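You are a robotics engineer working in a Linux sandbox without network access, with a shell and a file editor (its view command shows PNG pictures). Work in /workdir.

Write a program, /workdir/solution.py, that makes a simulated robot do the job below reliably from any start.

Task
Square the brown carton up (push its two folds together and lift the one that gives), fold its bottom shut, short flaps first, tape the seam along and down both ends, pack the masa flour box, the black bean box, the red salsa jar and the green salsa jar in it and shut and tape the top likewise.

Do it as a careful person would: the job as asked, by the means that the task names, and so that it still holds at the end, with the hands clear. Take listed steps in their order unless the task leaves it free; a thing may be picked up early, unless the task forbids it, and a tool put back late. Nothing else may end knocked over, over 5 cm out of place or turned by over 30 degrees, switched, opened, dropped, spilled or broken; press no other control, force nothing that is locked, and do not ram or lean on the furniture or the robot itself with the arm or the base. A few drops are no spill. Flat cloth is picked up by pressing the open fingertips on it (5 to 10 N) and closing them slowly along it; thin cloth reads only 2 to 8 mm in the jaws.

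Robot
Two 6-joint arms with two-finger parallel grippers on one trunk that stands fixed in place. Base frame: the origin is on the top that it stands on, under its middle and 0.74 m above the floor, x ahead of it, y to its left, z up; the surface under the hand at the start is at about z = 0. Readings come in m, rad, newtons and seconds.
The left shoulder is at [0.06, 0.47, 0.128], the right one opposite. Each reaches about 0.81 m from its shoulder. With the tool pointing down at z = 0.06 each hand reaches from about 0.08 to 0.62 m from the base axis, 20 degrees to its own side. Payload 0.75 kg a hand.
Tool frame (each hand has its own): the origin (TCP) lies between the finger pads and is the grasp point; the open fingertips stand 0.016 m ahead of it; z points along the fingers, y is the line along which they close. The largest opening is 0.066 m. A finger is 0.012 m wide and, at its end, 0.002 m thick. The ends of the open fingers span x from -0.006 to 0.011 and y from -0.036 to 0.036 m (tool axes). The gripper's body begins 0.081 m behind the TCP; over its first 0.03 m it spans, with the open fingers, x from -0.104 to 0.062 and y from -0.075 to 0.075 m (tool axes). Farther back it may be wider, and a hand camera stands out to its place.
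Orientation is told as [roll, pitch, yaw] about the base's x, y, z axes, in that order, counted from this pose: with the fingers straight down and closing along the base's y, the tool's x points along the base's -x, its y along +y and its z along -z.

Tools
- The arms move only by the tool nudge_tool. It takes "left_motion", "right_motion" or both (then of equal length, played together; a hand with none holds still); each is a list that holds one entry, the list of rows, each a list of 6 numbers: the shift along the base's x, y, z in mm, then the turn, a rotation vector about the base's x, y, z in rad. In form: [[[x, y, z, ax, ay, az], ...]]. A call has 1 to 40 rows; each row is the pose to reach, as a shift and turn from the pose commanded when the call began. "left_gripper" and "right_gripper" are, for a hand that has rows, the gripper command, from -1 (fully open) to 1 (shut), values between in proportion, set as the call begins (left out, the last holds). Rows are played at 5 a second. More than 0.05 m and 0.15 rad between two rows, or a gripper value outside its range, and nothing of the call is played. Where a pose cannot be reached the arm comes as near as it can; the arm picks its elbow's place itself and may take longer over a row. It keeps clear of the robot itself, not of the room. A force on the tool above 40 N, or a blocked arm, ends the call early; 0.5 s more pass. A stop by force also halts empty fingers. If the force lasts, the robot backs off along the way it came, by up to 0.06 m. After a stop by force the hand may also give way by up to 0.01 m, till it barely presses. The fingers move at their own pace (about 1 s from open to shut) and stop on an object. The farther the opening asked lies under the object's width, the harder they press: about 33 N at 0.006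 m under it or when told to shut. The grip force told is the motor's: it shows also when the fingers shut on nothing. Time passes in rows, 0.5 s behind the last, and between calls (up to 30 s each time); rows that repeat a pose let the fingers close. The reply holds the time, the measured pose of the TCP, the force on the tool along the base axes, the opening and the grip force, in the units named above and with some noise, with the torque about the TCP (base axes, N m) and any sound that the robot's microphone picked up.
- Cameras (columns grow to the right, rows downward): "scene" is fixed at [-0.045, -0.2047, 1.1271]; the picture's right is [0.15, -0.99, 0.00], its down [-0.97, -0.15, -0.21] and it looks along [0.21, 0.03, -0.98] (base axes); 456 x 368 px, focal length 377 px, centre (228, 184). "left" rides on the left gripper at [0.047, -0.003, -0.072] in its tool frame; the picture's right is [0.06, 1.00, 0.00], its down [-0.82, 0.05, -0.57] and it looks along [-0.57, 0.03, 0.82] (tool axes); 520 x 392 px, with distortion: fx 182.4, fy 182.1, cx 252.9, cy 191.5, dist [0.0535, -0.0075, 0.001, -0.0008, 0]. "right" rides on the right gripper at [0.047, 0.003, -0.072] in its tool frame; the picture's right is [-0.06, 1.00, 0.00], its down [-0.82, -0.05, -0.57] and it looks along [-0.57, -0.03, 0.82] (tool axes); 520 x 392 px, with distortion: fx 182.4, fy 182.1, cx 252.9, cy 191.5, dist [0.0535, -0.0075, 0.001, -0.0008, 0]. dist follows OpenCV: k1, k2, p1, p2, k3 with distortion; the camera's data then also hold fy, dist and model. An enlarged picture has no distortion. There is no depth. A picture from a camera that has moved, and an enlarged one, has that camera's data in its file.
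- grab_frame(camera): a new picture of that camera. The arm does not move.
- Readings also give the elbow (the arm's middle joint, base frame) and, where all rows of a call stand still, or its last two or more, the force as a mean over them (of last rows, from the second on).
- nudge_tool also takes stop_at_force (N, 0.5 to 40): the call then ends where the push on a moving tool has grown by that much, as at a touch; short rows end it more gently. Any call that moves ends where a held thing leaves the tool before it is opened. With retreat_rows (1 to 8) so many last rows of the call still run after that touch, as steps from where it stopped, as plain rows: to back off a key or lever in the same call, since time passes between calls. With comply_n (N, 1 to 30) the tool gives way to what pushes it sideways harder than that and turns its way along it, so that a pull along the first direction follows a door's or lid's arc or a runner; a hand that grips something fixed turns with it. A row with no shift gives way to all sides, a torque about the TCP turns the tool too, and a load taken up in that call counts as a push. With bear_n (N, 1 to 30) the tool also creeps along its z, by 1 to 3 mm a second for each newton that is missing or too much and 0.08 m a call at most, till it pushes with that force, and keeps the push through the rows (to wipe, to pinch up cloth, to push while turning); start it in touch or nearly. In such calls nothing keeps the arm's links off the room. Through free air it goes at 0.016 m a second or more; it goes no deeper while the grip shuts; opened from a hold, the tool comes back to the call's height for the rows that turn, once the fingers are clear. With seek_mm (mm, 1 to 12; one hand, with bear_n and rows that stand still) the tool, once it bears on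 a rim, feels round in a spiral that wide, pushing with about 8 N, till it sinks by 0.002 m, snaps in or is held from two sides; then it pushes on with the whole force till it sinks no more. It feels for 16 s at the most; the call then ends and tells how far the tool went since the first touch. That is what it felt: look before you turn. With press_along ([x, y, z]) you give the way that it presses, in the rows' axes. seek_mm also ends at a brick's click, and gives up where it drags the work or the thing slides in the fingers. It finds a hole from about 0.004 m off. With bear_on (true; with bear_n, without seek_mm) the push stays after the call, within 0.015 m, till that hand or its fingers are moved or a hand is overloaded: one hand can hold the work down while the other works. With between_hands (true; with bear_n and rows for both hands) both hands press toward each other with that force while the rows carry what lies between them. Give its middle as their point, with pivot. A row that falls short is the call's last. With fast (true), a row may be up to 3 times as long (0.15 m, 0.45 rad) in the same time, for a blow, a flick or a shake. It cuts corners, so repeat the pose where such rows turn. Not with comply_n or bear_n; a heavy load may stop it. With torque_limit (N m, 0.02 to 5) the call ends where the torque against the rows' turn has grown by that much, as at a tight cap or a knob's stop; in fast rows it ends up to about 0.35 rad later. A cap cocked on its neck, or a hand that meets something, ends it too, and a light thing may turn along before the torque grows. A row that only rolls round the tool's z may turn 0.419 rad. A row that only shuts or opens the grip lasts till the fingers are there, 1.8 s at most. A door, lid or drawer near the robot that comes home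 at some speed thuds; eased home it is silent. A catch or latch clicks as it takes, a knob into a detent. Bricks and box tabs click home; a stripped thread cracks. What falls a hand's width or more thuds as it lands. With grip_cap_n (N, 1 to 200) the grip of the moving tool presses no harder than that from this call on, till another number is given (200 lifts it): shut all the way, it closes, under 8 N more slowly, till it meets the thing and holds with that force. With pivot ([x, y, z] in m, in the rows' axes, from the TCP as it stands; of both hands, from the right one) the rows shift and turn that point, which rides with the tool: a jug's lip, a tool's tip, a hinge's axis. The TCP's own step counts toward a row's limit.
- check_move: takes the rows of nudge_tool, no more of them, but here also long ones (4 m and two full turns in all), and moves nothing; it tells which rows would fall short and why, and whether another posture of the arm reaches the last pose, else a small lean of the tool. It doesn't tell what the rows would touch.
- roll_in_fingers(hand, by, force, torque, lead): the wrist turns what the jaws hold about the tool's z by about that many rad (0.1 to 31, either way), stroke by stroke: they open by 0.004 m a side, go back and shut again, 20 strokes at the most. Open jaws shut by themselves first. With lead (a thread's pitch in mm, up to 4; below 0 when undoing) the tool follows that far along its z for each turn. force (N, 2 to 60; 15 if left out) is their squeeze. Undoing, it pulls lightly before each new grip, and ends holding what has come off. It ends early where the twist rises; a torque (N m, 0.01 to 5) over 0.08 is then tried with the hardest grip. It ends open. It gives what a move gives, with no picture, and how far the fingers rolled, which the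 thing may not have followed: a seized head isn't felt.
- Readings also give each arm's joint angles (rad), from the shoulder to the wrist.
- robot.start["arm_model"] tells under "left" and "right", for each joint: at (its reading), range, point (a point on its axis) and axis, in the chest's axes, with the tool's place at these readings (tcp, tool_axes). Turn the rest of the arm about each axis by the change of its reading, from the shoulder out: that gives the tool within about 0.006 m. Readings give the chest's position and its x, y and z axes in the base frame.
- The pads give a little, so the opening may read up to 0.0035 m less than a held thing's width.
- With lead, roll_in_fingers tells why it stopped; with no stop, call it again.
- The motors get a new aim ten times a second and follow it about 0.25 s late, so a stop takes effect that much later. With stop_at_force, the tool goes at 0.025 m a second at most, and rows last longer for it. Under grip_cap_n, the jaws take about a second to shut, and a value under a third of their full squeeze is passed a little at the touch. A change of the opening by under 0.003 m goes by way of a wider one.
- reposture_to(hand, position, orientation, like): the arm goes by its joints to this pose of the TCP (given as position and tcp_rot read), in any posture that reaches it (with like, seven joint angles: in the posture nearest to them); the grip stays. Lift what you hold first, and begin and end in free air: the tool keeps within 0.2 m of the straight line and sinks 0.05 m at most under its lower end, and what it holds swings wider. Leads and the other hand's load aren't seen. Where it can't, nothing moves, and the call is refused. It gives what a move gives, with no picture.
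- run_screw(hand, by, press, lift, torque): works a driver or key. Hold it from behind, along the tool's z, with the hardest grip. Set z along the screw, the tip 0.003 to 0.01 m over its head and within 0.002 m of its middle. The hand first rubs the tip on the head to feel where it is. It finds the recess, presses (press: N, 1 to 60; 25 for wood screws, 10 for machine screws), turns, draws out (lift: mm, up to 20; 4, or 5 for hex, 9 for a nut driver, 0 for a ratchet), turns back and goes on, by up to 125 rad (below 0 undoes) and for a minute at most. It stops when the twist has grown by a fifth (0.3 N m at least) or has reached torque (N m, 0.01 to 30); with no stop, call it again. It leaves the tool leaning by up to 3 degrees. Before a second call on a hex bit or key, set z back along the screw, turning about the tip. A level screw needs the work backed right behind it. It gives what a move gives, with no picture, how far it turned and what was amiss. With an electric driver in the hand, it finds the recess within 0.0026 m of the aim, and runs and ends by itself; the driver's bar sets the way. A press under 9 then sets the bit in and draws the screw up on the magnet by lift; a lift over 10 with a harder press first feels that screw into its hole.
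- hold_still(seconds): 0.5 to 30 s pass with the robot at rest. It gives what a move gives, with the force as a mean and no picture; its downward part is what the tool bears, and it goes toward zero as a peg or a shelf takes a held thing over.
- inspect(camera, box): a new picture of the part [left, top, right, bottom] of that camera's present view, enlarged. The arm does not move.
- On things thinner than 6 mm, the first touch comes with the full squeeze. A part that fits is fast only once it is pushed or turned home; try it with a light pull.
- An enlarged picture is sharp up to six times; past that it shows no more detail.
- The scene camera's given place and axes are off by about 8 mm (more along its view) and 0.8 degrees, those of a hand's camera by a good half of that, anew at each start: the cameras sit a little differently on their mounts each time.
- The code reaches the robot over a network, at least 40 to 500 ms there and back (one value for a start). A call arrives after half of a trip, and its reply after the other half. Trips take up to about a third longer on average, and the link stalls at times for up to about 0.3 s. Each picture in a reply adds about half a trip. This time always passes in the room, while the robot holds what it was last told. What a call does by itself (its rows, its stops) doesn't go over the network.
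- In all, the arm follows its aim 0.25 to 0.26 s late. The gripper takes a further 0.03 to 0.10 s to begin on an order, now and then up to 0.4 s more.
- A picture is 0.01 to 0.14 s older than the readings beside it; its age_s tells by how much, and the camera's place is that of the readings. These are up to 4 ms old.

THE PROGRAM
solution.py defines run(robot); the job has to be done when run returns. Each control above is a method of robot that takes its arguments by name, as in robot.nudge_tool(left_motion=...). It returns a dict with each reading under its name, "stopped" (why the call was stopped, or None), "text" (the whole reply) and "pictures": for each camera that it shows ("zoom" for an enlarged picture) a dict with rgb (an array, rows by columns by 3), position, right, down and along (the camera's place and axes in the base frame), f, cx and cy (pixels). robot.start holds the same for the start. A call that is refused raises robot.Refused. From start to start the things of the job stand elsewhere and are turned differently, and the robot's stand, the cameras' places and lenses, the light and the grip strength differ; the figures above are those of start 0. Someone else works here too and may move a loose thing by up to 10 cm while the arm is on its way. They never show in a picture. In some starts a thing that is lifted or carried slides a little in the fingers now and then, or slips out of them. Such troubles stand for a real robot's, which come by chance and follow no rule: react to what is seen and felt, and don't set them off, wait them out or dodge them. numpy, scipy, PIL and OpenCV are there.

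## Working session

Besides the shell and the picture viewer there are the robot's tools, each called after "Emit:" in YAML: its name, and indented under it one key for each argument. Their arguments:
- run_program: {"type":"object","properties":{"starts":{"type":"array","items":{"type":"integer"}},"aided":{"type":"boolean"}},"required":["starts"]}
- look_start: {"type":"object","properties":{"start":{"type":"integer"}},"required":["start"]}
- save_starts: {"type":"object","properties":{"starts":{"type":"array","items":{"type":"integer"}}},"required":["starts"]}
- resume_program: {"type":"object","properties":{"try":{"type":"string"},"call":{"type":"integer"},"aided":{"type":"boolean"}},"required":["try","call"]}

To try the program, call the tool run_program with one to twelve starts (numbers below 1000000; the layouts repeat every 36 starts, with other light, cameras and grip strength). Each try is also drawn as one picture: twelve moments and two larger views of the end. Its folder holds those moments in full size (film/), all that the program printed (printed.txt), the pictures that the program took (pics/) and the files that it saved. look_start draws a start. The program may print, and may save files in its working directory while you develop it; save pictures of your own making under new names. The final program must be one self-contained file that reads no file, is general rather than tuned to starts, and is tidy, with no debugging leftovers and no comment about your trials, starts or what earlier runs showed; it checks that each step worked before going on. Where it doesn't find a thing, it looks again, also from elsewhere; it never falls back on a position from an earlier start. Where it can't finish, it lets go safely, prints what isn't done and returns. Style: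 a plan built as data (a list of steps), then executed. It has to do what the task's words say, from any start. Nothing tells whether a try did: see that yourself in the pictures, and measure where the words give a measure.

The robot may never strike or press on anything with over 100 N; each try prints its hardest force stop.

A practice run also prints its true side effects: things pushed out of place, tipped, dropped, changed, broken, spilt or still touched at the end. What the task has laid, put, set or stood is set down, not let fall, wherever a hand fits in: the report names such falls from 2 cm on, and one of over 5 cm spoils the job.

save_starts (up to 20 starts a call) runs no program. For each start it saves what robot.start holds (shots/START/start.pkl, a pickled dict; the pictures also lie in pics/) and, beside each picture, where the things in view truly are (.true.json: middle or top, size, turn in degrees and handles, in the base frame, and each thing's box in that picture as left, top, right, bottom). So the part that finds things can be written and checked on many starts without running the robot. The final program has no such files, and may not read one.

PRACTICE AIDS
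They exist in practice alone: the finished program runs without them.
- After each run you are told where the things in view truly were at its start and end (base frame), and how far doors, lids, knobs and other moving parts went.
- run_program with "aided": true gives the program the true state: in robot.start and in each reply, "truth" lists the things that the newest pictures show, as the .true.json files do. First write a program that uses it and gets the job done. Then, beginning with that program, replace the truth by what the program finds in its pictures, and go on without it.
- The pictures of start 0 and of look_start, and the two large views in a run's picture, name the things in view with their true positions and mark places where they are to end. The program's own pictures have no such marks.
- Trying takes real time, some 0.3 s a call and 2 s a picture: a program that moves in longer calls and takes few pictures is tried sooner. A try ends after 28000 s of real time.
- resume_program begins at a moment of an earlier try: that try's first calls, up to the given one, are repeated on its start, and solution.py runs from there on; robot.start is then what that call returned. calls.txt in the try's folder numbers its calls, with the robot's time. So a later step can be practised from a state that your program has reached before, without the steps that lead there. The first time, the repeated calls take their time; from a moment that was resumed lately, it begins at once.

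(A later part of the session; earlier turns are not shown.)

```bash
cd /workdir && cat dev/steps.py
```

```text
# ---- Hand poses at the work ----

def slant(d, dip):
    """Tool axes with the fingers along the level direction d, dipped by some degrees, and closing level."""
    c, s = np.cos(rad(dip)), np.sin(rad(dip))
    return aim(c * d - s * Z, -s * d - c * Z)


def tips(p, R):
    """The tool pose that has p midway between the fingertips."""
    return pose(p - R @ vec(0.0035, 0, 0.017), R)


def finger(p, R, d, gap=OPEN):
    """The tool pose that has the tip of the finger on the side of d at p."""
    return tips(p - R[:, 1] * np.sign(R[:, 1] @ d) * (gap / 2 + 0.001), R)


def on_wall(p, R, d):
    """The tool pose whose fingertips touch a wall at p with their leading corners, coming along d."""
    return tips(p - d * 0.005 * abs(R[:, 0] @ d), R)


def clamp(job, middle, axis, half, turns, force=0.0):
    """Poses of both hands that hold the carton between them along an axis that points to the left."""
    pair = []
    for arm, d, R in zip((job.left, job.right), (-axis, axis), turns):
        pair.append(arm.pressing(on_wall(middle - d * half, R, d), force * d))
    return pair


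# ---- Clearing the table and packing ----

PARKS = [SHOULDER['left'] * (1, 1, 0) + 0.38 * heading(a) for a in (0.46, 0.2, -0.06, -0.32)]
# Where each of the goods goes in the carton, and the side that the hand camera is on then.
SEATS = {MASA: (-0.05, -0.021, -X), BEANS: (0.052, -0.019, -X), RED_JAR: (-0.044, 0.039, Y), GREEN_JAR: (0.044, 0.039, Y)}


def best_grip(job, arm, name, depths, tilts):
    """The grip on one of the goods, as a tool pose in its frame, that leaves the most room; and that room."""
    space, place, options = job.space(arm, (name, 'table')), job.places[name], [(-1, None)]
    for turn in np.arange(0, 2 * np.pi, np.pi / 12 if name in JARS else np.pi):
        for depth in depths:
            for tilt in tilts:
                grip = pose((0, 0, GOODS[name][1][2] - depth), rz(turn) @ DOWN @ ry(-tilt))
                joints = [ik(arm.side, shift(place @ grip, up * Z)) for up in (0, 0.075)]
                if min(margin(q) for q in joints) > 0.12 and min(q[2] for q in joints) > 0.4:
                    room = min(0.008, *(space.gaps(q).min() for q in joints))
                    options.append((room - 0.012 * tilt - 0.2 * (depths[0] - depth) - 0.001 * abs(joints[0][5]), grip))
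    return max(options, key=lambda option: option[0])


def pick(job, arm, name, depths, tilts):
    """Looks at one of the goods from above and grips it; returns the grip."""
    size = GOODS[name][1]
    for _ in range(3):
        before, grip = job.places[name], best_grip(job, arm, name, depths, tilts)[1]
        if grip is None:
            raise Trouble('the %s is out of reach' % name)
        job.travel(arm, shift(before @ grip, 0.075 * Z), before @ grip, gap=OPEN)
        if not job.see_good(arm, name):
            job.survey_goods(before[:3, 3])
            raise Trouble('the %s is no longer where it was' % name)
        if name in JARS:
            job.places[name][:3, :3] = before[:3, :3]
        if apart(job.places[name], before)[0] < 0.012:
            break
    hold = arm.took = job.places[name] @ grip
    job.move(arm, shift(hold, 0.045 * Z))
    job.settle(arm)
    job.move(arm, hold, speed=0.08)
    if arm.T[2, 3] - hold[2, 3] > 0.008:
        raise Trouble('the fingers came down on something by the %s' % name)
    job.grip(arm, 0)
    check_held(arm, name)
    job.forget(name)
    hull = [(x * (size[0] / 2 - 0.024), 0, z, 0.03) for x in (-1, 1) for z in (0.026, size[2] - 0.022)]
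    arm.load = np.array([(*at(inv(grip), ball[:3]), ball[3]) for ball in hull])
    arm.holds, arm.burden = name, vec(0, 0, 0.03, 0.2)
    return grip


def check_held(arm, name):
    if abs(arm.gap + 0.002 - GOODS[name][1][1]) > 0.007:
        raise Trouble('the %s is not between the fingers' % name)


def release(job, arm, gap):
    arm.holds, arm.load, arm.burden = None, None, np.zeros(4)
    job.grip(arm, gap)


def carry(job, arm, name, to):
    """Sets one of the goods down elsewhere, carrying it low."""
    grip = pick(job, arm, name, (0.02, 0.004), (0, 0.25, 0.5))
    place = pose(to, rz(bearing(to - SHOULDER[arm.side]) - bearing(-grip[:3, 0])))
    job.move(arm, shift(arm.aimed, 0.02 * Z), speed=0.08)
    job.travel(arm, shift(place @ grip, 0.02 * Z), place @ grip)
    check_held(arm, name)
    job.move(arm, place @ grip, speed=0.05)
    release(job, arm, OPEN)
    job.note_good(name, ground(place))
    job.move(arm, shift(place @ grip, 0.075 * Z))
    if not job.see_good(arm, name):
        raise Trouble('the %s does not stand where it was put' % name)


def survey(job):
    """Finds the goods, the tape gun and the flat carton."""
    job.search('one of the things', vec(0.27, -0.1, 0), lambda views: len(views) > 2 and
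               job.find_goods(views) and job.find_gun(views) and job.find_blank(views))
    del job.boxes['unseen things']


def clear_table(job):
    """Parks the goods at the left; the right hand first passes over what the left one cannot reach."""
    def room(p, but=None):
        return min(np.linalg.norm(job.places[name][:3, 3] - p) for name in GOODS if name != but)

    def rating(arm, name):
        return best_grip(job, arm, name, (0.02, 0.004), (0, 0.25, 0.5))[0]

    for _ in range(2 * len(GOODS)):
        waiting = [name for name in GOODS if job.places[name][0, 3] < 0.3 or job.places[name][1, 3] < 0.31]
        if not waiting:
            return
        job.travel(job.right, REST['right'])
        name = max(waiting, key=lambda name: rating(job.left, name) + 0.03 * job.places[name][1, 3])
        if rating(job.left, name) < -0.02:
            name = max(waiting, key=lambda name: rating(job.right, name))
            job.travel(job.left, REST['left'])
            between = [vec(x, y, 0) for x in (0.22, 0.17, 0.27) for y in (0.02, 0.06, -0.02)]
            carry(job, job.right, name, max(between, key=lambda p: min(room(p, name), 0.13)))
            job.travel(job.right, REST['right'])
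        carry(job, job.left, name, max(PARKS, key=lambda p: min(room(p, name), 0.085)))
    raise Trouble('the table could not be cleared')


def pack(job, name):
    """Lowers one of the goods into its seat in the carton, and looks that it stands there."""
    arm, (x, y, side), (colour, size) = job.left, SEATS[name], GOODS[name]
    job.watch(job.right, job.carton[:3, 3])
    grip = pick(job, arm, name, (0.002,), (0,))
    C = job.carton
    seat = pose(at(C, (x, y, size[2] - 0.047)), C[:3, :3] @ aim(-Z, side))
    way = [pose(at(C, (0.6 * x, 0.1, 0.195)), rot(C[:3, 0], rad(-15)) @ seat[:3, :3]),
           shift(seat, 0.105 * Z + 0.02 * C[:3, 1]), shift(seat, 0.08 * Z)]
    job.move(arm, shift(arm.aimed, 0.1 * Z), speed=0.1)
    job.travel(arm, *way, seat)
    job.move(arm, *way[1:], speed=0.1)
    job.settle(arm)
    check_held(arm, name)
    job.move(arm, seat, speed=0.06)
    if arm.T[2, 3] - seat[2, 3] > 0.025:
        job.move(arm, *way[::-1], speed=0.1)
        raise Trouble('the %s does not go down into the carton' % name)
    release(job, arm, size[1] + 0.005)
    job.move(arm, *way[::-1])
    job.watch(arm, C[:3, 3])
    if not job.see_packed(name, at(C, (x, y, -0.045))):
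        raise Trouble('the %s does not stand in the carton' % name)


# ---- Making up the carton ----

BLANK_SPOT = vec(0.215, 0.06, 0)


def slide_path(job, start, goal):
    """Places (x, y, turn) through which the flat carton can slide without meeting anything."""
    posts = [(0, 0, 0.058)] + [(*at(job.places['gun'], ball[:3])[:2], ball[3] + 0.004) for ball in GUN_BALLS]
    sheet = job.boxes['leaflet'][0]
    posts += [(*at(sheet, (x, 0.133 / -sheet[2, 1], -0.03))[:2], 0.02) for x in np.linspace(-0.21, 0.21, 8)]
    posts, weights = np.array(posts), np.r_[30, [8] * len(GUN_BALLS), [30] * 8]
    n = int(np.linalg.norm((goal - start) * (1, 1, 0.25)) / 0.025) + 2

    def misfit(x):
        way = np.vstack([start, x.reshape(-1, 3), goal])
        out = [np.diff(way, axis=0) * (1, 1, 0.25), np.diff(way, 2, axis=0) * (1, 1, 0.25)]
        for place in way[1:-1]:
            d = abs(at(inv(flat(place)), posts * (1, 1, 0)))[:, :2] - (0.126, 0.181)
            out.append((np.linalg.norm(d.clip(0), axis=1) + d.max(1).clip(None, 0) - posts[:, 2]).clip(None, 0) * weights)
        return np.concatenate([part.ravel() for part in out])

    t = np.linspace(0, 1, n + 1)[1:-1, None]
    first = start + (goal - start) * t ** (0.4, 1.3, 1)
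    return np.vstack([start, least_squares(misfit, first.ravel(), max_nfev=40).x.reshape(-1, 3), goal])


def slide_to_middle(job):
    """Presses the right fingertips on the flat carton and draws it in front of the robot, looking after each stretch."""
    arm = job.right
    for _ in range(7):
        if not job.find_blank(job.carton_views(job.pieces['carton'], [] if job.blank[1] < -0.1 else job.arms.values())):
            job.search('the flat carton', job.places['carton'][:3, 3], job.find_blank)
        if (abs(job.blank - BLANK_SPOT) < (0.015, 0.03, 0.15)).all():
            return
        touch = tips(vec(0, np.interp(job.blank[1], (-0.3, 0), (0.09, -0.05)), 0.0105), aim(-Z, -Y))
        way = [x for x in slide_path(job, job.blank, BLANK_SPOT)[:10] if (flat(x) @ touch)[1, 3] < 0.04]
        poses = [flat(x) @ touch for x in way]
        job.travel(job.left, REST['left'])
        job.travel(arm, shift(poses[0], 0.06 * Z), *poses, gap=OPEN)
        if not job.still_there(arm, 'carton'):
            job.rest()
            continue
        job.move(arm, shift(poses[0], 0.01 * Z), arm.pressing(poses[0], -8 * Z), speed=0.06)
        job.move(arm, *[arm.pressing(T, -8 * Z + 3 * unit(T[:3, 3] - S[:3, 3])) for S, T in zip(poses, poses[1:])], speed=0.07)
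        job.move(arm, shift(arm.T, 0.05 * Z), speed=0.08)
        job.blank = way[-1]
        job.note('carton', flat(way[-1]), blank_shape(way[-1]), flat(way[-1]), (0.126, 0.181, 0.011, 0))
        job.travel(arm, REST['right'])
    raise Trouble('the flat carton did not slide into place')


def square_up(job):
    """Pushes the two folds together with a fingertip each, lifts the right one, and bends the creases past square."""
    left, right = job.left, job.right
    for low_left, low_right in ((0.003, 0.009), (0.002, 0.0075), (0.004, 0.0105), (0.003, 0.009)):
        B = flat(job.blank)
        f, s = B[:3, 0], B[:3, 1]
        turns = [aim(d * np.cos(rad(dip)) - Z * np.sin(rad(dip)), -f) for d, dip in ((-s, 45), (s, 60))]
        errors = np.zeros(2)

        def at_left(y, z):
            return finger(at(B, (0, y, z + errors[0])), turns[0], s, 0.012)

        def at_right(y, z):
            return finger(at(B, (0, y, z + errors[1])), turns[1], -s)

        def on_arc(angle, radius):
            return at_right(-0.03 - radius * np.cos(rad(angle)), 0.0037 + radius * np.sin(rad(angle)))

        def outside(z):
            return at_left(0.195, z), at_right(-0.195, z)

        job.travel_both([outside(0.04), outside(0)], (0.012, OPEN))
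        job.move_both(outside(0.008), speed=0.08)
        job.settle(left, right)
        job.move_both([arm.pressing(T, -7 * Z) for arm, T in zip((left, right), outside(-0.002))], speed=0.03)
        errors += [arm.T[2, 3] - T[2, 3] for arm, T in zip((left, right), outside(0.0007))]
        job.move_both(outside(0.008), (at_left(0.19, low_left), at_right(-0.19, low_right)), speed=0.03)
        job.settle(left, right, within=0.0007, tries=3)
        job.move_both((at_left(0.176, low_left), at_right(-0.175, low_right)), speed=0.03)
        arc = [on_arc(*a) for a in ((8, 0.145), (14, 0.145), (20, 0.145), (26, 0.145), (35, 0.145), (45, 0.145), (60, 0.143),
                                    (70, 0.14), (80, 0.134), (88, 0.12), (93, 0.113))]
        job.move(right, *arc, speed=0.05)
        guess = vec(*at(B, 0.075 * Y)[:2], job.blank[2], np.pi / 2)
        if job.find_tube(job.carton_views(tube_shape(guess), []) + [job.look(side, tube_shape(guess)) for side in SIDES], guess):
            break
        job.move(right, *arc[::-1], at_right(-0.18, 0.009), speed=0.06)
        job.move_both(outside(0.012), outside(0.06), speed=0.06)
        slide_to_middle(job)
    else:
        raise Trouble('the fold does not give')
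    job.move(left, shift(left.aimed, 0.12 * s + 0.015 * Z))
    beyond = [shift(on_arc(a, 0.15 - 0.036 / np.sin(rad(a))), -0.003 * s) for a in (105, 115, 125)]
    job.move(right, *beyond, speed=0.05)
    job.move(right, *beyond[1::-1], on_arc(90, 0.14), on_arc(70, 0.17), on_arc(50, 0.19), speed=0.08)
    job.note_tube(guess - (0, 0.03, 0, 0.12))


def stand_up(job):
    """Holds the tube by its short walls and stands it on its top flaps."""
    if not job.find_tube(job.carton_views(job.pieces['carton'], job.arms.values()), job.tube):
        raise Trouble('the carton is not open')
    T, angle = flat(job.tube), job.tube[3]
    middle, yaw = at(T, CARD * Z + 0.075 * vec(0, -np.cos(angle), np.sin(angle))), job.tube[2] + np.pi / 2
    spot, across = vec(*SPOT[:2], ON_FLAPS), rad(80)

    def held(p, yaw, roll, half=0.106, force=6):
        u = heading(yaw)
        Q = rot(u, rad(roll))
        return clamp(job, p + 0.035 * Q[:, 2], u, half, [Q @ aim(d, -Z) for d in (-u, u)], force)

    way = [held(middle + 0.02 * Z, yaw, 0, 0.145, 0), held(middle, yaw, 0, 0.13, 0), held(middle, yaw, 0),
           held(middle + 0.07 * Z, yaw, 0), *[held(spot + 0.045 * Z, across, roll) for roll in (30, 60, 90)],
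           held(spot, across, 90), held(spot, across, 90, 0.145, 0)]
    job.travel_both(way)
    job.move_both(way[1])
    job.settle(job.left, job.right)
    job.move_both(way[2], speed=0.04)
    job.move_both(*way[3:-2], speed=0.1)
    job.move_both(*way[-2:], speed=0.05)
    job.note_carton(pose(spot, rz(across)), (0, 0, 0, 0))


def crease_short_flaps(job):
    """Folds the short flaps right in once, from both sides, so that they stay half shut."""
    C = job.carton

    def pushed(angle, dip):
        return [C @ tips(on_flap(name, angle, 0.05, 0.005), slant(FLAPS[name][0], dip)) for name in ('far', 'near')]

    way = [pushed(-40, 25)] + [pushed(angle, 35 + 0.2 * angle) for angle in np.linspace(-10, 105, 9)]
    job.travel_both([[shift(T, -0.02 * T[:3, 2]) for T in way[0]]] + way)
    job.move_both(*way, speed=0.08)
    job.move_both(*way[::-1])
    job.note_carton(C, (50, 50, 0, 0))


def turn_to_spot(job):
    """Holds the standing carton by its short walls and turns its seam away from the robot."""
    start, goal = ground(job.carton), SPOT

    def held(t, up=0.0, half=0.106, force=6):
        x = start + (goal - start) * t
        u = heading(x[2])
        turns = [rz(rad(35) * t) @ rot(u, np.pi / 2) @ aim(d, -Z) for d in (-u, u)]
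        return clamp(job, vec(x[0], x[1], ON_FLAPS + 0.005 + up), u, half, turns, force)

    way = [held(0, 0, 0.135, 0), held(0), *[held(t, 0.012) for t in np.linspace(0, 1, 7)], held(1), held(1, 0, 0.13, 0)]
    job.travel_both(way)
    job.move_both(way[1], speed=0.04)
    job.move_both(*way[2:-2], speed=0.1)
    job.move_both(*way[-2:], speed=0.05)
    job.note_carton(flat(SPOT, ON_FLAPS), job.flaps.values())
```

```bash
cd /workdir && cat dev/steps2.py
```

```text
def turn_over(job):
    """Holds the carton by its long walls and turns it onto its taped bottom."""
    C = job.carton
    s = C[:3, 1]

    def held(level, roll, dip, half=0.076, force=8):
        turns = [rot(s, rad(roll + lead)) @ aim(d, Z) @ ry(rad(-dip)) for d, lead in ((-s, 25), (s, 0))]
        return clamp(job, vec(*C[:2, 3], level) - 0.012 * rot(s, rad(roll))[:, 2], s, half, turns, force)

    way = [held(ON_FLAPS, 0, 15, 0.11, 0), held(ON_FLAPS, 0, 15), *[held(0.185, roll, 0) for roll in range(0, 181, 30)],
           held(0.085, 180, -15), held(ON_BOTTOM - 0.003, 180, -15), held(ON_BOTTOM, 180, -15, 0.1, 0)]
    job.travel_both(way)
    job.settle(job.left, job.right)
    job.move_both(way[1], speed=0.04)
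    job.move_both(*way[2:-2], speed=0.1)
    job.move_both(*way[-2:], speed=0.05)
    job.note_carton(flat(ground(C), ON_BOTTOM), (0, 0, 0, 0))
    job.stuck = set()


def spread(job, names):
    """Bends two facing flaps outward, so that they leave room for the hand."""
    C = job.carton
    back, tilts, end = (Y, (15, 22), -90) if 'left' in names else (-X, (0, 15), -52)

    def pushed(angle, up=0.0):
        return [C @ tips(on_flap(name, angle, 0.058, -0.006) + up * Z, aim(rot(np.cross(FLAPS[name][0], Z), rad(tilt)) @ -Z, back))
                for name, tilt in zip(names, tilts)]

    way = [pushed(20, 0.04)] + [pushed(angle) for angle in np.linspace(20, end, 8)]
    job.travel_both(way)
    job.settle(job.left, job.right)
    job.move_both(*way[1:], speed=0.06)
    job.move_both(*way[-2:2:-1], way[0])
    job.note_carton(C, [0.4 * end if name in names else angle for name, angle in job.flaps.items()])


def open_wide(job):
    """Bends all four top flaps outward."""
    job.see_carton()
    for names, least in ((('left', 'right'), -25), (('far', 'near'), -6)):
        if max(job.flaps[name] for name in names) > least:
            job.rest()
            spread(job, names)
    job.see_carton()
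    if max(job.flaps['left'], job.flaps['right']) > -25:
        raise Trouble('the long flaps do not stay open')


# ---- Shutting ----

def fold_short_flaps(job):
    """Folds a short flap in with a finger of each hand; the left hand then holds both down."""
    left, right, C = job.left, job.right, job.carton
    if job.flaps['right'] > 30:
        return

    def far(angle, up=0.0):
        radius, y = np.interp(angle, (15, 55), (0.06, 0.069)), np.interp(angle, (15, 42), (0.01, 0.02))
        return C @ finger(on_flap('far', angle, radius, 0.001) + (0, y, up - 0.001), slant(-Y, 90), X)

    def near(angle, up=0.0):
        radius = np.interp(angle, (-10, 40), (0.058, 0.035))
        return C @ finger(on_flap('near', angle, radius, 0.001) + (0, -0.038, up - 0.001), slant(Y, 90), X)

    angles = [(-32, -24), (-10, -10), (15, 10), (42, 35)]
    angles = [a for a in angles if a[0] > min(job.flaps['far'], job.flaps['near']) - 32] or angles[-1:]
    way = [(far(angles[0][0], 0.035), near(angles[0][1] - 5, 0.04))] + [(far(a), near(b)) for a, b in angles]
    way += [(far(55), near(55)), (far(70), near(75, -0.002)), (far(82), near(96, -0.006)), (far(90, -0.014), near(96, -0.008))]
    job.travel_both(way)
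    job.settle(left, right)
    job.move_both(*way[1:], speed=0.05)
    job.move(right, near(55), shift(near(35, 0.045), -0.012 * C[:3, 0]))
    job.move(left, far(90, -0.03), speed=0.05)
    if left.T[2, 3] > far(90, 0.005)[2, 3]:
        raise Trouble('the short flaps are not shut')
    job.note_carton(C, (90, 90, job.flaps['right'], job.flaps['left']))
    job.pressed = True


def fold_long_flaps(job):
    """Folds the right flap over the short ones; the right hand then straddles that edge while the left flap is folded."""
    left, right, C = job.left, job.right, job.carton

    def pushed(name, angle, radius, dip, x):
        return C @ tips(on_flap(name, angle, radius, 0.004) + (x, 0, -0.001), slant(FLAPS[name][0], dip))

    def sweep(name):
        return np.linspace(max(job.flaps[name] - 28, -72), 100, 14)

    def astride(spin, tilt, up=0.0):
        d = rz(rad(-spin)) @ -X
        R = rot(np.cross(d, Z), rad(tilt)) @ rz(rad(-spin)) @ slant(Y, 90)
        return C @ finger(vec(-0.024, -0.024, TOP + up), R, d)

    def held_down(poses, force):
        return [right.pressing(T, -force * Z) for T in poses]

    way = [pushed('right', angle, np.interp(angle, (45, 90), (0.062, 0.051)), 18, 0.01) for angle in sweep('right')]
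    upright = [pushed('right', 90, 0.051, dip, 0.01) for dip in (18, 42, 66, 90)]
    upright += [astride(spin, tilt) for spin, tilt in ((10, -4), (40, -4), (75, -4), (90, 5), (90, 36))]
    job.travel(right, shift(way[0], -0.02 * C[:3, 1]), *way, *upright, gap=OPEN)
    job.move(right, *way, *held_down(upright[:1], 10), speed=0.06)
    if right.T[2, 3] - upright[0][2, 3] > 0.015:
        raise Trouble('the right flap is not shut')
    job.note_carton(C, (90, 90, 90, job.flaps['left']))
    if job.pressed:
        job.move(left, shift(left.aimed, 0.06 * Z), shift(left.aimed, 0.125 * Z + 0.03 * C[:3, 1]))
        job.pressed = False
    way = [pushed('left', angle, 0.062, 61, -0.02) for angle in sweep('left')]
    beside = shift(way[0], 0.02 * C[:3, 1])
    job.travel(left, shift(beside, 0.06 * Z + 0.05 * C[:3, 1]), beside, *way, gap=OPEN)
    job.move(right, *held_down(upright, 8), *held_down(upright[-1:], 13), speed=0.08, spin=0.5)
    job.move(left, shift(beside, 0.05 * Z), beside, speed=0.1)
    job.move(left, *way, speed=0.06)
    job.move(left, *way[:-8:-2], shift(way[-7], 0.04 * Z + 0.04 * C[:3, 1]))
    job.move(right, *[shift(astride(90, 36, up), -out * C[:3, 1]) for up, out in ((0.015, 0.003), (0.045, 0.02), (0.075, 0.06))], speed=0.08)
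    job.note_carton(C, (87, 87, 48, 48))


def hold_seam(job):
    """Presses the long flaps shut with the left hand, and looks that they are."""
    if job.pressed:
        return
    job.see_carton()
    if min(job.flaps['near'], job.flaps['far']) < 65 or min(job.flaps.values()) < 25:
        raise Trouble('a flap stands open')
    press_seam(job, -0.055)
    job.see_carton([job.right])
    if min(job.flaps.values()) < 70 or abs(at(inv(job.carton), job.left.T[:3, 3])[1]) > 0.018:
        raise Trouble('the long flaps are not shut')


def press_seam(job, x):
    """Presses the two left fingertips on the long flaps, one on each side of the seam."""
    arm, C = job.left, job.carton
    R = aim(rot(Y, rad(-7)) @ -Z, X) if x < 0 else aim(-Z, -X)
    aside = FLAP / 2 * (np.sin(rad(job.flaps['right'])) - np.sin(rad(job.flaps['left'])))
    way = [C @ tips(vec(x, y, TOP + up), rot(X, rad(-tilt)) @ R) for y, up, tilt in ((aside, 0.07, 16), (aside, 0.045, 9), (0, -0.001, 0))]
    job.travel(arm, *way, gap=OPEN)
    job.settle(arm)
    job.move(arm, way[1], arm.pressing(way[2], -16 * Z), speed=0.06)
    if abs(arm.T[2, 3] - way[2][2, 3]) > 0.01:
        raise Trouble('the long flaps are not shut')
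    job.note_carton(C, (90, 90, 90, 90))
    job.pressed = True


def leave_seam(job):
    arm, start = job.left, job.left.T
    job.move(arm, shift(start, 0.01 * Z), speed=0.05)
    job.move(arm, *[shift(start, job.carton[:3, :3] @ by) for by in ((0, 0.01, 0.04), (0.018, 0.07, 0.055), (0.03, 0.18, 0.08))])
    job.pressed = False


# ---- Taping ----

# Where the roller lands, in the carton's frame; the way that the card faces there; how the handle leans.
FAR_END = [(vec(0.12, 0, z), X, -5) for z in (0.005, 0.023, 0.04)]
SEAM = [(vec(x, 0, 0.066), Z, np.interp(x, (-0.1, 0.02, 0.1), (30, -5, 5))) for x in 0.09625 - 0.0175 * np.arange(12)]
NEAR_END = [(vec(-0.12, 0, z), -X, 75) for z in (0.04, 0.023, 0.005)]


def gun_at(job, p, lean):
    """The tool pose that has the roller at p, and the handle leaning toward the near end by some degrees."""
    # At the far wall the arm is near its full stretch when the carton stands high, and near the leaflet when it stands low.
    toward_arm = rot(X, np.interp(p[0], (0.102, 0.114), (0, rad(10 if job.carton[2, 3] == ON_FLAPS else -8))))
    return job.carton @ pose(p + 0.005 * Y, toward_arm @ ry(rad(-lean)) @ np.column_stack([-Z, X, -Y])) @ job.gun_grip


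def gun_way(job, G):
    """Tool poses that tip the lying gun up over its roller's edge and bring it, hanging, beside the carton."""
    edge = pose(at(G, (0.012, 0, -0.029)))
    way = [shift(edge, up * Z) @ pose(0, rot(G[:3, 1], rad(angle))) @ inv(edge) @ G @ job.gun_grip
           for angle, up in ((0, 0), (15, 0.002), (30, 0.002), (45, 0.003), (60, 0.01))]
    beside = gun_at(job, vec(0.02, -0.15, 0.15 - job.carton[2, 3]), 0)
    return way + [shift(blend(way[-1], beside, 0.25), 0.015 * Z), beside]


def take_gun(job):
    """Looks at the lying gun from above, grips its handle and raises it."""
    arm = job.right
    job.gun_grip = GUN_GRIP
    for _ in range(4):
        G = job.places['gun']
        job.travel(arm, shift(G @ GUN_GRIP, 0.08 * Z), *gun_way(job, G), gap=0.05)
        if not job.see_gun():
            job.search('the tape gun', G[:3, 3], job.find_gun, [arm])
        elif apart(job.places['gun'] @ GUN_GRIP, G @ GUN_GRIP)[0] < 0.012:
            break
    G = job.places['gun']
    job.gun_home = G if job.gun_home is None else job.gun_home
    way = gun_way(job, G)
    job.move(arm, shift(way[0], 0.04 * Z))
    job.settle(arm)
    job.move(arm, way[0], speed=0.08)
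    job.grip(arm, 0)
    check_gun(job)
    job.see_gun_grip(vec(*(at(inv(G), arm.T[:3, 3]) - GUN_GRIP[:3, 3])[::2], 0, 0))
    job.forget('gun', 'handle')
    arm.holds, arm.burden = 'gun', vec(-0.06, 0, 0, 0.3)
    job.move(arm, *way[1:5], speed=0.1)
    arm.burden = vec(-0.06, 0, 0, 0.45)
    job.move(arm, *way[5:])


def check_gun(job):
    if abs(job.right.gap - 0.022) > 0.005:
        raise Trouble('the tape gun is not between the fingers')


def dab(job, p, normal, lean):
    """Presses the roller down on one place until tape is heard to come off the roll; False if it never is."""
    arm, along = job.right, np.cross(normal, Y)
    for force, aside, ahead in ((5, 0, 0), (7, 0, 0.004), (7, -0.007, -0.004), (7, 0.007, 0)):
        force += 2 * normal[2]
        spot, roller = p + aside * Y + ahead * along, inv(job.gun_grip)[:3, 3]
        off = gun_at(job, spot + 0.007 * normal, lean)
        on = arm.pressing(gun_at(job, spot - 0.001 * force * normal[0] * X, lean), -force * job.carton[:3, :3] @ normal, roller)
        job.move(arm, off, on, on, off, speed=0.06, spin=0.4)
        check_gun(job)
        if 'rip' in job.heard:
            return True
        job.see_gun_grip()
    return False


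def lay(job, places, may_miss):
    """Sticks the tape down on a row of places."""
    for p, normal, lean in places:
        if tuple(p) in job.stuck:
            job.move(job.right, gun_at(job, p + 0.009 * normal, lean), speed=0.06, spin=0.4)
        elif dab(job, p, normal, lean):
            job.stuck.add(tuple(p))
    if sum(tuple(p) not in job.stuck for p, _, _ in places) > may_miss:
        raise Trouble('the tape does not stick')


def tape(job):
    """Lays one strip up the far wall, along the seam and down the near wall, and tears it off."""
    arm = job.right

    def guide(*stops, speed=0.06):
        job.see_gun_grip()
        job.move(arm, *[gun_at(job, vec(x, y, z), lean) for x, y, z, lean in stops], speed=speed, spin=0.5)

    guide((0.06, -0.13, 0.08, 0), (0.125, -0.04, 0.08, 8), (0.135, 0, 0.06, 3), (0.132, 0, 0.005, -5), speed=0.1)
    job.settle(arm, within=0.003, tries=1)
    lay(job, FAR_END, 1)
    guide((0.127, 0, 0.058, 0), (0.12, 0, 0.077, 5), (0.098, 0, 0.076, 5))
    lay(job, SEAM[:5], 1)
    leave_seam(job)
    job.see_gun_grip()
    lay(job, SEAM[5:], 1)
    press_seam(job, 0.05)
    guide((-0.1, 0, 0.075, 35), (-0.127, 0, 0.073, 55), (-0.128, 0, 0.045, 75))
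    lay(job, NEAR_END, 1)
    guide((-0.135, 0, 0.003, 65), (-0.145, 0, 0.003, 30), (-0.16, 0, 0.003, 15), (-0.16, -0.12, 0.05, 15))
    if 'snap' not in job.heard:
        raise Trouble('the tape was not heard to part')
    guide((-0.1, -0.15, 0.06, 10), speed=0.1)
    leave_seam(job)
    job.see_carton([job.left])
    if min(job.flaps.values()) < 70:
        job.stuck = set()
        raise Trouble('the tape does not hold the flaps')


def put_gun_back(job):
    """Lays the gun down where it was taken from."""
    arm = job.right
    if arm.holds:
        job.travel(arm, *gun_way(job, job.gun_home)[:3:-1])
        job.see_gun_grip()
        way = gun_way(job, shift(job.gun_home, 0.001 * Z))
        job.move(arm, *way[:3:-1])
        arm.burden = vec(-0.06, 0, 0, 0.3)
        job.move(arm, *way[3::-1], speed=0.08)
        release(job, arm, 0.05)
        job.note_gun(job.gun_home)
        job.move(arm, shift(way[0], 0.08 * Z))
    if not job.see_gun() or apart(job.places['gun'], job.gun_home)[0] > 0.035:
        raise Trouble('the tape gun does not lie in its place')
```

```bash
cd /workdir && cat dev/things.py
```

```text
# ---- The things ----

MASA, BEANS, RED_JAR, GREEN_JAR = 'masa flour box', 'black bean box', 'red salsa jar', 'green salsa jar'
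JARS = (RED_JAR, GREEN_JAR)
GOODS = {MASA: ('yellow', vec(0.085, 0.045, 0.075)), BEANS: ('blue', vec(0.07, 0.04, 0.065)),
         RED_JAR: ('gold', vec(0.054, 0.054, 0.072)), GREEN_JAR: ('gold', vec(0.054, 0.054, 0.072))}
LOOKALIKES = {'card': ('leaflet', 'gun'), 'red or orange': ('leaflet',), 'yellow': JARS, 'gold': (MASA, *JARS), 'blue': ()}

# The carton's frame lies amid its walls, with x along the seam. For each upper flap: the way it folds, how far its
# crease lies from the middle and above it, and its half width.
FLAPS = {'near': (X, 0.105, 0.047, 0.075), 'far': (-X, 0.105, 0.047, 0.075),
         'right': (Y, 0.075, 0.051, 0.105), 'left': (-Y, 0.075, 0.051, 0.105)}
USUAL_FLAPS = [(0, 0, 0, 0), (50, 50, 0, 0), (85, 85, 45, 0), (87, 87, 45, 45), (90, 90, 90, 90), (-16, -16, -42, -42), (45, 45, -42, -42)]
CARD, FLAP, TOP = 0.0035, 0.075, 0.054
ON_FLAPS, ON_BOTTOM = 0.126, 0.0525
BLANK = block((-0.126, -0.181, 0), (0.126, 0.181, 0.01))[None]

# The gun's frame lies amid its roller, with x away from the handle, y toward the roll, and z up when it lies.
HANDLE, ROLL = block((-0.291, 0.026, -0.017), (-0.156, 0.048, 0.016)), vec(-0.103, 0.062, 0)
GUN = np.array([np.resize(HANDLE, (32, 3)), disc(*ROLL[:2], 0.053, -0.024, 0.024)])
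GUN_RED = np.array([np.resize(block((-0.25, 0.0267, -0.017), (-0.166, 0.0473, 0.016)), (32, 3)), disc(*ROLL[:2], 0.037, 0.023, 0.0235)])
GUN_GRIP = pose((-0.175, 0.037, -0.004), aim(-Z, -X))
GUN_BALLS = np.array([(0, 0, 0.018, 0.014), (0, 0, -0.018, 0.014), (-0.04, 0.02, 0, 0.035)]
                     + [(x, 0.037, 0, 0.02) for x in (-0.215, -0.245, -0.275)]
                     + [(*(ROLL + 0.026 * heading(a)), 0.032) for a in np.arange(6) * np.pi / 3])


def shape_of(name):
    """The shape of one of the goods at (x, y, turn); of a jar, only the lid."""
    size = GOODS[name][1]
    piece = disc(0, 0, 0.0258, size[2] - 0.01, size[2]) if name in JARS else block(size * (-0.5, -0.5, 0), size * (0.5, 0.5, 1))
    return lambda x: at(flat(x), piece[None])


def blank_shape(x):
    return at(flat(x), BLANK)


def gun_shape(x):
    """The lying gun, by the place of its roll."""
    return at(flat(x, 0.03), GUN - ROLL)


def gun_grip_at(x):
    """The tool's pose in the gun's frame after a slide along the handle, a slide across it, a swing and a twist."""
    return pose(GUN_GRIP[:3, 3] + (x[0], 0, x[1]), rz(x[3]) @ ry(x[2]) @ GUN_GRIP[:3, :3])


def tube_shape(x):
    """The carton as it lies on a long wall at (x, y, turn), with its short walls raised by an angle."""
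    up = 2 * 0.075 * vec(0, -np.cos(x[3]), np.sin(x[3]))
    folds = np.array([0.105 * Y, 0.105 * Y + up, up - 0.105 * Y, -0.105 * Y]) + CARD * Z
    pieces = [[p + end * half * X + out * np.cross(unit(b - a), X) for p in (a, b) for end in (-1, 1) for out in (0, CARD)]
              for a, b, half in zip(folds, np.roll(folds, -1, 0), (0.122, 0.126, 0.122, 0.126))]
    return at(flat(x), pieces)


def on_flap(name, angle, radius, out=0.0):
    """A point in the carton's frame, this far along a flap that is folded in by some degrees, and this far outside it."""
    d, half, height, _ = FLAPS[name]
    c, s = np.cos(rad(angle)), np.sin(rad(angle))
    return height * Z - half * d + radius * (c * Z + s * d) + out * (s * Z - c * d)


def carton_shape(x, level):
    """The standing carton at (x, y, turn) with its middle at this level; then its shear and its upper flaps' angles."""
    pieces = []
    for (name, (d, half, height, width)), angle in zip(FLAPS.items(), x[4:]):
        ends = [side * np.cross(Z, d) for side in (-1, 1)]
        pieces.append([end * (width + CARD) + z * Z - (half + out) * d for end in ends for z in (-level, height) for out in (0, CARD)])
        pieces.append([end * width + on_flap(name, angle, r, out) for end in ends for r in (0, FLAP) for out in (0, CARD)])
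    if level == ON_BOTTOM:
        pieces.append(block((-0.105, -0.075, -level), (0.105, 0.075, -0.045)))
    return at(flat(x, level), np.array(pieces) @ np.array([[1, 0, 0], [x[3], 1, 0], [0, 0, 1]]))


SPOT = vec(0.228, 0.015, rad(23))
REST = {'left': vec(-0.55, -0.55, 1.95, 0, 1.55, 0), 'right': vec(0.35, -0.75, 2.1, 0, 1.6, 0)}
# Places from which a hand looks down on the table.
STATIONS = (('left', vec(0.27, 0.08, 0.3)), ('right', vec(0.27, -0.3, 0.3)), ('left', vec(0.42, 0.45, 0.3)),
            ('left', vec(0.17, 0.12, 0.26)), ('right', vec(0.2, -0.15, 0.26)), ('right', vec(0.35, -0.15, 0.3)))


class Job(Rig):
    """The robot together with what it knows of the things on the table."""

    def __init__(self, robot):
        super().__init__(robot)
        self.places, self.pieces, self.packed, self.stuck = {}, {}, [], set()
        self.blank = self.tube = self.carton = self.flaps = None
        self.gun_home = self.gun_grip = self.gun_seen = self.gun_zero = None
        self.pressed = False

    def note(self, name, place, pieces, box, size):
        self.places[name], self.pieces[name], self.boxes[name] = place, pieces, (box, vec(*size))

    def forget(self, *names):
        for name in names:
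            self.pieces.pop(name, None)
            self.boxes.pop(name, None)

    def sight(self, views, colour, without=()):
        return Sight(views, colour, [self.pieces[n] for n in LOOKALIKES[colour] if n in self.pieces and n not in without])

    def rest(self):
        for arm in sorted(self.arms.values(), key=lambda arm: -arm.T[2, 3]):
            self.travel(arm, REST[arm.side])

    def watch(self, arm, target):
        """Takes a free hand to where its camera looks down on a place from the arm's own side."""
        for turn in (0, -0.3, 0.3, -0.6, 0.6):
            eye = vec(*target[:2], 0.35) + 0.25 * heading(bearing(SHOULDER[arm.side] - target) + turn)
            R = sighting(target - eye, 0, 0.4)
            q = ik(arm.side, pose(eye - R @ self.mounts[arm.side][:3, 3], R))
            if margin(q) > 0.1 and self.space(arm).gaps(q).min() > 0.02:
                return self.travel(arm, q, gap=OPEN)

    def search(self, what, near, find, arms=None):
        """Gathers views, from the stations nearest to a place first, until `find` is content with them."""
        sides = [arm.side for arm in arms or self.arms.values()]
        for side in sides:
            self.travel(self.arms[side], REST[side])
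        region = corners((0.22, -0.1, 0.03), vec(0.26, 0.45, 0.03))
        views = [self.look('scene', np.vstack([region, corners(near, 0.1)]))]
        for side, p in sorted((s for s in STATIONS if s[0] in sides), key=lambda station: np.linalg.norm(station[1] - near)):
            self.travel(self.arms[side], pose(p, DOWN), gap=OPEN)
            views.append(self.look(side, corners(p * (1, 1, 0), vec(0.3, 0.6, 0))))
            self.travel(self.arms[side], REST[side])
            if find(views):
                return
        raise Trouble('%s could not be found' % what)

    # The goods

    def note_good(self, name, x):
        size = GOODS[name][1]
        box = (0, 0, size[2] / 2 - 0.022, 0.027) if name in JARS else (*size / 2, 0)
        self.note(name, flat(x), shape_of(name)(x), flat(x, size[2] / 2), box)

    def in_carton(self, x):
        return bool(self.packed) and (abs(at(inv(self.carton), (x[0], x[1], 0))[:2]) < (0.105, 0.075)).all()

    def find_goods(self, views):
        """Finds all goods that are not packed yet; False if one is missing."""
        for names in ((BEANS,), (MASA,), JARS):
            names = [name for name in names if name not in self.packed]
            if not names:
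                continue
            (colour, size), shape = GOODS[names[0]], shape_of(names[0])
            sight, found = self.sight(views, colour, JARS), []
            for x in sight.search(shape, size[2], size[0], [0] if names[0] in JARS else np.arange(6) * np.pi / 6):
                if sight.match(shape(x)) > 0.6 and not self.in_carton(x) and all(np.hypot(*(x - y)[:2]) > 0.04 for y in found):
                    found.append(x)
            if len(found) < len(names):
                return False
            reds = Sight(views, 'red')
            found = sorted(found[:len(names)], key=lambda x: -sum(
                (m.clip(0) * view.outline(disc(x[0], x[1], 0.027, 0, 0.06)[None])).sum() for view, m in zip(views, reds.maps)))
            for name, x in zip(names, found):
                self.note_good(name, x)
        return True

    def survey_goods(self, near):
        self.search('one of the goods', near, self.find_goods)

    def see_good(self, arm, name):
        """Measures one of the goods from the hand above it; False if it is not where it was."""
        (colour, size), shape, place = GOODS[name], shape_of(name), self.places[name]
        view = self.look(arm.side, corners(at(place, size[2] * Z), vec(0.07, 0.07, 0)))
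        for views in ([view], [view, None]):
            sight = self.sight([v or self.look('scene', corners(place[:3, 3], 0.1)) for v in views], colour, [name])
            x = sight.fit(shape, ground(place), (0.008, 0.008, 0.15))
            if sight.match(shape(x)) > 0.8 and apart(flat(x), place)[0] < 0.03:
                self.note_good(name, x)
                return True
        return False

    def see_packed(self, name, foot):
        """Looks whether one of the goods stands in the carton with its foot about here."""
        (colour, size), top = GOODS[name], foot + GOODS[name][1][2] * Z

        def shape(x):
            return shape_of(name)(x).clip((-9, -9, size[2] - 0.01)) + foot[2] * Z

        sight = self.sight([self.look('scene', corners(top, 0.08))], colour, [name])
        x = sight.fit(shape, (*foot[:2], ground(self.carton)[2]), (0.005, 0.005, 0.1))
        if sight.match(shape(x)) < 0.3 or np.hypot(*(x - foot)[:2]) > 0.025:
            return False
        self.packed.append(name)
        self.pieces[name] = shape_of(name)(x) + foot[2] * Z
        return True

    # The gun

    def note_gun(self, G):
        self.note('gun', G, at(G, GUN), G @ pose((-0.073, 0.052, 0)), (0.086, 0.064, 0.029, 0))
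        self.boxes['handle'] = (G @ pose(HANDLE.mean(0)), vec(*np.ptp(HANDLE, axis=0) / 2, 0))

    def find_gun(self, views):
        sight = self.sight(views, 'red or orange')
        for x in sight.search(gun_shape, 0.054, 0.09, np.arange(18) * np.pi / 9):
            if sight.match(gun_shape(x)) > 0.6 and sight.match(gun_shape(x)[:1]) > 0.4:
                self.note_gun(flat(x, 0.03) @ pose(-ROLL))
                return True
        return False

    def see_gun(self):
        """Measures the lying gun from the right hand above it; False if it is not about where it was."""
        around = self.pieces['gun'].reshape(-1, 3)
        around = around + 0.04 * np.sign(around - around.mean(0))
        sight = self.sight([self.look(name, around) for name in ('right', 'scene')], 'red or orange')
        x = sight.fit(gun_shape, ground(self.places['gun'] @ pose(ROLL)), (0.01, 0.01, 0.08))
        if sight.match(gun_shape(x)) < 0.5 or sight.match(gun_shape(x)[:1]) < 0.7:
            return False
        self.note_gun(flat(x, 0.03) @ pose(-ROLL))
        return True

    def see_gun_grip(self, known=None):
        """Measures how the gun has slid and swung between the right fingers; a known grip sets the zero for that."""
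        arm = self.right
        view = self.look('right', at(arm.T, corners((0, 0, 0.02), 0.2)))
        sight = Sight([view], 'red')
        sight.maps[0] += sight.maps[0].clip(0) - view.evidence('red or orange').clip(0)

        def shape(x):
            return at(arm.T @ inv(gun_grip_at(x)), GUN_RED + vec(x[4], 0)[:, None, None] * Y)

        starts = [np.zeros(5)] if known is not None else [self.gun_seen + (0, 0, swing, 0, 0) for swing in (0, -0.15, 0.15)]
        fits = (sight.fit(shape, start, (0.004, 0.003, 0.05, 0.02, 0.001)) for start in starts)
        x = next((x for x in fits if sight.match(shape(x)) > 0.8), None)
        if x is None:
            raise Trouble('the tape gun does not sit well in the hand')
        if known is not None:
            self.gun_zero = x[:4] - known
        self.gun_seen, self.gun_grip = x, gun_grip_at(x[:4] - self.gun_zero)
        arm.load = np.c_[at(inv(self.gun_grip), GUN_BALLS[:, :3]), GUN_BALLS[:, 3]]

    # The carton

    def carton_views(self, pieces, watchers):
        """Views of the carton from the scene camera and both hands, of which these go to watch it first."""
        points = pieces.reshape(-1, 3)
        middle = (points.min(0) + points.max(0)) / 2
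        for arm in sorted(watchers, key=lambda arm: -arm.T[2, 3]):
            self.watch(arm, middle)
        around = points + 0.045 * np.sign(points - middle)
        return [self.look(name, around) for name in ('scene', *(arm.side for arm in watchers))]

    def still_there(self, arm, name):
        """Looks whether the carton is where it was last seen."""
        pieces = self.pieces[name]
        around = corners(pieces.mean((0, 1)), 0.25)
        return self.sight([self.look(camera, around) for camera in ('scene', arm.side)], 'card').match(pieces) > 0.7

    def find_blank(self, views):
        sight = self.sight(views, 'card')
        for x in sight.search(blank_shape, 0.01, 0.2, np.arange(-4, 4) * np.pi / 8)[:1]:
            if sight.match(blank_shape(x)) > 0.75:
                self.blank = vec(x[0], x[1], wrap(2 * x[2]) / 2)
                self.note('carton', flat(self.blank), blank_shape(x), flat(x), (0.126, 0.181, 0.011, 0))
                return True
        return False

    def note_tube(self, x):
        self.tube = vec(*x)
        lean = 0.075 * np.cos(x[3])
        self.note('carton', flat(x), tube_shape(x), flat(x) @ pose((0, -lean, 0)), (0.126, 0.108 + abs(lean), 0.007 + 0.15 * np.sin(x[3]), 0))

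    def find_tube(self, views, guess):
        sight = self.sight(views, 'card')
        x = max((sight.fit(tube_shape, guess + (0, dy, 0, 0), (0.015, 0.015, 0.1, 0.15)) for dy in (0, -0.05)),
                key=lambda x: sight.score(tube_shape(x)))
        if sight.match(tube_shape(x)) < 0.75 or not rad(55) < x[3] < rad(125):
            return False
        self.note_tube(x)
        return True

    def note_carton(self, place, flaps):
        """The standing carton's frame, and its upper flaps' angles in the order of FLAPS."""
        self.carton, self.flaps = place, dict(zip(FLAPS, flaps))
        pieces = carton_shape((*ground(place), 0, *flaps), place[2, 3])
        own = at(inv(place), pieces.reshape(-1, 3))
        self.note('carton', place, pieces, place @ pose((own.max(0) + own.min(0)) / 2), (*np.ptp(own, axis=0) / 2, 0))

    def see_carton(self, watchers=None):
        """Measures the standing carton and its upper flaps, beginning with what is expected of them."""
        level, start = self.carton[2, 3], vec(*ground(self.carton), 0, *self.flaps.values())
        sight = self.sight(self.carton_views(self.pieces['carton'], self.arms.values() if watchers is None else watchers), 'card')

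        def shape(x):
            return carton_shape(np.minimum(x, 93), level)

        for reach in (0.015, 0.05):
            place = sight.fit(lambda y: shape((*y, *start[3:])), start[:3], (reach, reach, 6 * reach))
            usual = max(USUAL_FLAPS, key=lambda flaps: sight.score(shape((*place, 0, *flaps))))
            fits = [sight.fit(shape, (*place, 0, *flaps), (0.005, 0.005, 0.03, 0.04, 15, 15, 15, 15), vec(0, 0, 0, 1, 1, 1, 1, 1) * 0.3)
                    for flaps in [start[4:]] + [usual] * bool(abs(usual - start[4:]).max() > 15)]
            x = max(fits, key=lambda x: sight.score(shape(x)))
            if sight.match(shape(x)) > 0.8:
                return self.note_carton(flat(x, level), np.minimum(x[4:], 93))
        raise Trouble('the carton does not stand as it should')
```

```bash
cd /workdir && awk -F'[][ ]' '$2>=383 && $2<=412' runs/069_start0/log.txt | cut -c1-230; ls runs/069_start0 runs/069_start0/pics | head -120 | tr '\n' ' '
```

```text
[383 838s] SEE see_packed True [0.97] cpu 0.1 green salsa jar true off [-0.3, -3.2, -0.5] tilt 0
[383 838s] STAGE 15 shut the top cpu 10
[384 840s]     carton_views/watch/travel R [0.18, -0.145, 0.317] err [0.9, 0.4, 1.9] F [2.2, 4.9, 4.3] gap 65.8
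[385 842s]     carton_views/watch/travel L [0.177, 0.177, 0.315] err [-0.5, -0.6, 1.3] F [3.6, -3.2, 4.1] gap 65.6
[388 842s] SEE see_carton None [0.93] cpu 1.0 [238.1, 16.6] 23.0 flaps [-17, -14, -40, -40] TRUE [234.5, 16.5, 52.0, 22.8] backB=90 backT=-41 backW=90 frontB=90 frontT=-39 leftB=90 leftT=-17 leftW=90 rightB=90 rightT=-18 rightW=90
[389 847s]     fold_short_flaps/travel_both/travel R [0.097, -0.081, 0.205] err [0.4, 0.3, -0.6] F [-0.2, -9.7, -4.5] gap 65.8
[390 850s]     fold_short_flaps/travel_both/travel L [0.332, 0.062, 0.201] err [1.1, -1.3, -0.2] F [-7.4, 9.3, -4.6] gap 65.6
[391 851s]     dev_run/fold_short_flaps/settle L [0.332, 0.063, 0.201] err [0.7, 0.3, -0.1] F [7.4, -12.2, 3.9] gap 65.6
[392 856s]     dev_run/fold_short_flaps/move_both L [0.244, 0.035, 0.111] err [10.1, 2.4, 9.0] F [3.8, 0.3, 11.6] gap 65.7 R [0.16, -0.055, 0.117] err [4.2, 0.7, 12.0] F [0.9, 0.6, 20.1] gap 65.9
[393 858s]     dev_run/fold_short_flaps/move R [0.132, -0.065, 0.192] err [0.5, 1.2, 0.5] F [0.9, 0.0, -4.7] gap 65.8
[394 860s]     dev_run/fold_short_flaps/move L [0.244, 0.035, 0.11] err [10.2, 2.4, 23.1] F [2.1, 3.3, 30.0] gap 65.7
[395 865s]     dev_run/fold_long_flaps/travel R [0.313, -0.134, 0.13] err [-0.4, 0.8, 0.2] F [0.7, 1.3, 3.2] gap 65.8
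[395 865s]    ~~ dev_run/fold_long_flaps/move right {'arm': -12}
[396 870s]     dev_run/fold_long_flaps/move R [0.286, -0.049, 0.17] err [25.8, -29.6, 71.1] F [2.8, 2.7, -0.9] gap 65.8 !! ['stopped in row 20 (right hand): the force on the tool passed its limit at 40 N (the readings are from aft
[396 870s] PRINT Could not shut the top: a move ended early (stopped in row 20 (right hand): the force on the tool passed its limit at 40 N (the readings are from after the stop); the commanded pose is now the measured one).
[397 871s]     back_off/lay_down/anchor R [0.286, -0.049, 0.17] err [-0.3, 0.1, 0.3] F [0.2, -0.6, -1.3] gap 66.0
[398 872s]     back_off/lay_down/anchor L [0.248, 0.04, 0.113] err [0.7, -0.4, 3.4] F [-1.2, 1.6, -3.4] gap 65.9
[399 874s]     back_off/let_go/anchor R [0.286, -0.05, 0.17] err [0.1, 0.2, 0.5] F [3.1, 1.8, -0.2] gap 65.8
[400 875s]     let_go/release/grip R [0.286, -0.05, 0.17] err [0.2, -0.1, 0.5] F [2.5, 1.9, 0.8] gap 65.8
[401 877s]     back_off/let_go/move R [0.3, -0.085, 0.201] err [-0.0, 0.2, -0.4] F [-1.2, 0.5, -5.6] gap 65.8
[402 878s]     back_off/let_go/anchor L [0.249, 0.037, 0.118] err [0.2, -0.8, 2.9] F [-0.5, -0.3, -3.1] gap 65.9
[403 880s]     let_go/release/grip L [0.25, 0.037, 0.119] err [1.3, -1.5, 4.7] F [1.9, -2.2, -2.9] gap 65.9
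[404 882s]     back_off/let_go/move L [0.247, 0.039, 0.175] err [0.3, 0.0, 0.4] F [0.7, -0.8, -4.0] gap 65.9
[405 887s]     back_off/rest/travel R [0.219, -0.411, 0.258] err [-0.8, 0.5, 0.5] F [2.9, 1.4, 4.0] gap 65.8
[406 890s]     back_off/rest/travel L [0.253, 0.351, 0.271] err [-1.5, -0.1, 0.8] F [3.2, -2.6, 3.7] gap 65.9
[407 892s]     carton_views/watch/travel L [0.177, 0.177, 0.314] err [-0.8, -0.4, 1.0] F [-0.3, 4.9, -4.5] gap 65.9
[408 896s]     carton_views/watch/travel R [0.18, -0.145, 0.313] err [0.3, 0.4, -0.9] F [-0.5, -5.8, -4.6] gap 65.8
[411 896s] SEE see_carton None [0.94] cpu 2.1 [207.3, 10.7] 22.5 flaps [84, 90, -7, -40] TRUE [205.5, 10.5, 52.0, 22.8] backB=90 backT=-8 backW=93 frontB=90 frontT=-39 leftB=90 leftT=47 leftW=87 rightB=90 rightT=94 rightW=87
[412 902s]     fold_short_flaps/travel_both/travel R [0.11, -0.068, 0.19] err [0.2, -0.3, 0.1] F [-0.5, -8.1, -2.7] gap 65.8
runs/069_start0: calls.txt ck223.pkl ck274.pkl ck282.pkl ck298.pkl ck325.pkl ck339.pkl ck355.pkl ck369.pkl ck383.pkl ck436.pkl ck486.pkl ck494.pkl ck496.pkl film film.png log.txt pics printed.txt solution.py  runs/069_start0/pics: 267_zoom.json 267_zoom.png 269_zoom.json 269_zoom.png 270_zoom.json 270_zoom.png 274_zoom.json 274_zoom.png 277_zoom.json 277_zoom.png 284_zoom.json 284_zoom.png 294_zoom.json 294_zoom.png 306_zoom.json 306_zoom.png 311_zoom.json 311_zoom.png 313_zoom.json 313_zoom.png 315_zoom.json 315_zoom.png 321_zoom.json 321_zoom.png 322_zoom.json 322_zoom.png 324_zoom.json 324_zoom.png 329_zoom.json 329_zoom.png 330_zoom.json 330_zoom.png 333_zoom.json 333_zoom.png 334_zoom.json 334_zoom.png 335_zoom.json 335_zoom.png 355_zoom.json 355_zoom.png 356_zoom.json 356_zoom.png 357_zoom.json 357_zoom.png 374_zoom.json 374_zoom.png 375_zoom.json 375_zoom.png 376_zoom.json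 376_zoom.png 380_zoom.json 380_zoom.png 391_zoom.json 391_zoom.png 394_zoom.json 394_zoom.png 408_zoom.json 408_zoom.png 411_zoom.json 411_zoom.png 423_zoom.json 423_zoom.png 426_zoom.json 426_zoom.png 437_zoom.json 437_zoom.png 440_zoom.json 440_zoom.png 441_zoom.json 441_zoom.png 442_zoom.json 442_zoom.png 465_zoom.json 465_zoom.png 466_zoom.json 466_zoom.png 467_zoom.json 467_zoom.png 486_zoom.json 486_zoom.png 487_zoom.json 487_zoom.png 488_zoom.json 488_zoom.png 492_zoom.json 492_zoom.png 493_zoom.json 493_zoom.png 495_zoom.json 495_zoom.png 496_zoom.json 496_zoom.png 500_zoom.json 500_zoom.png 503_zoom.json 503_zoom.png 510_zoom.json 
```

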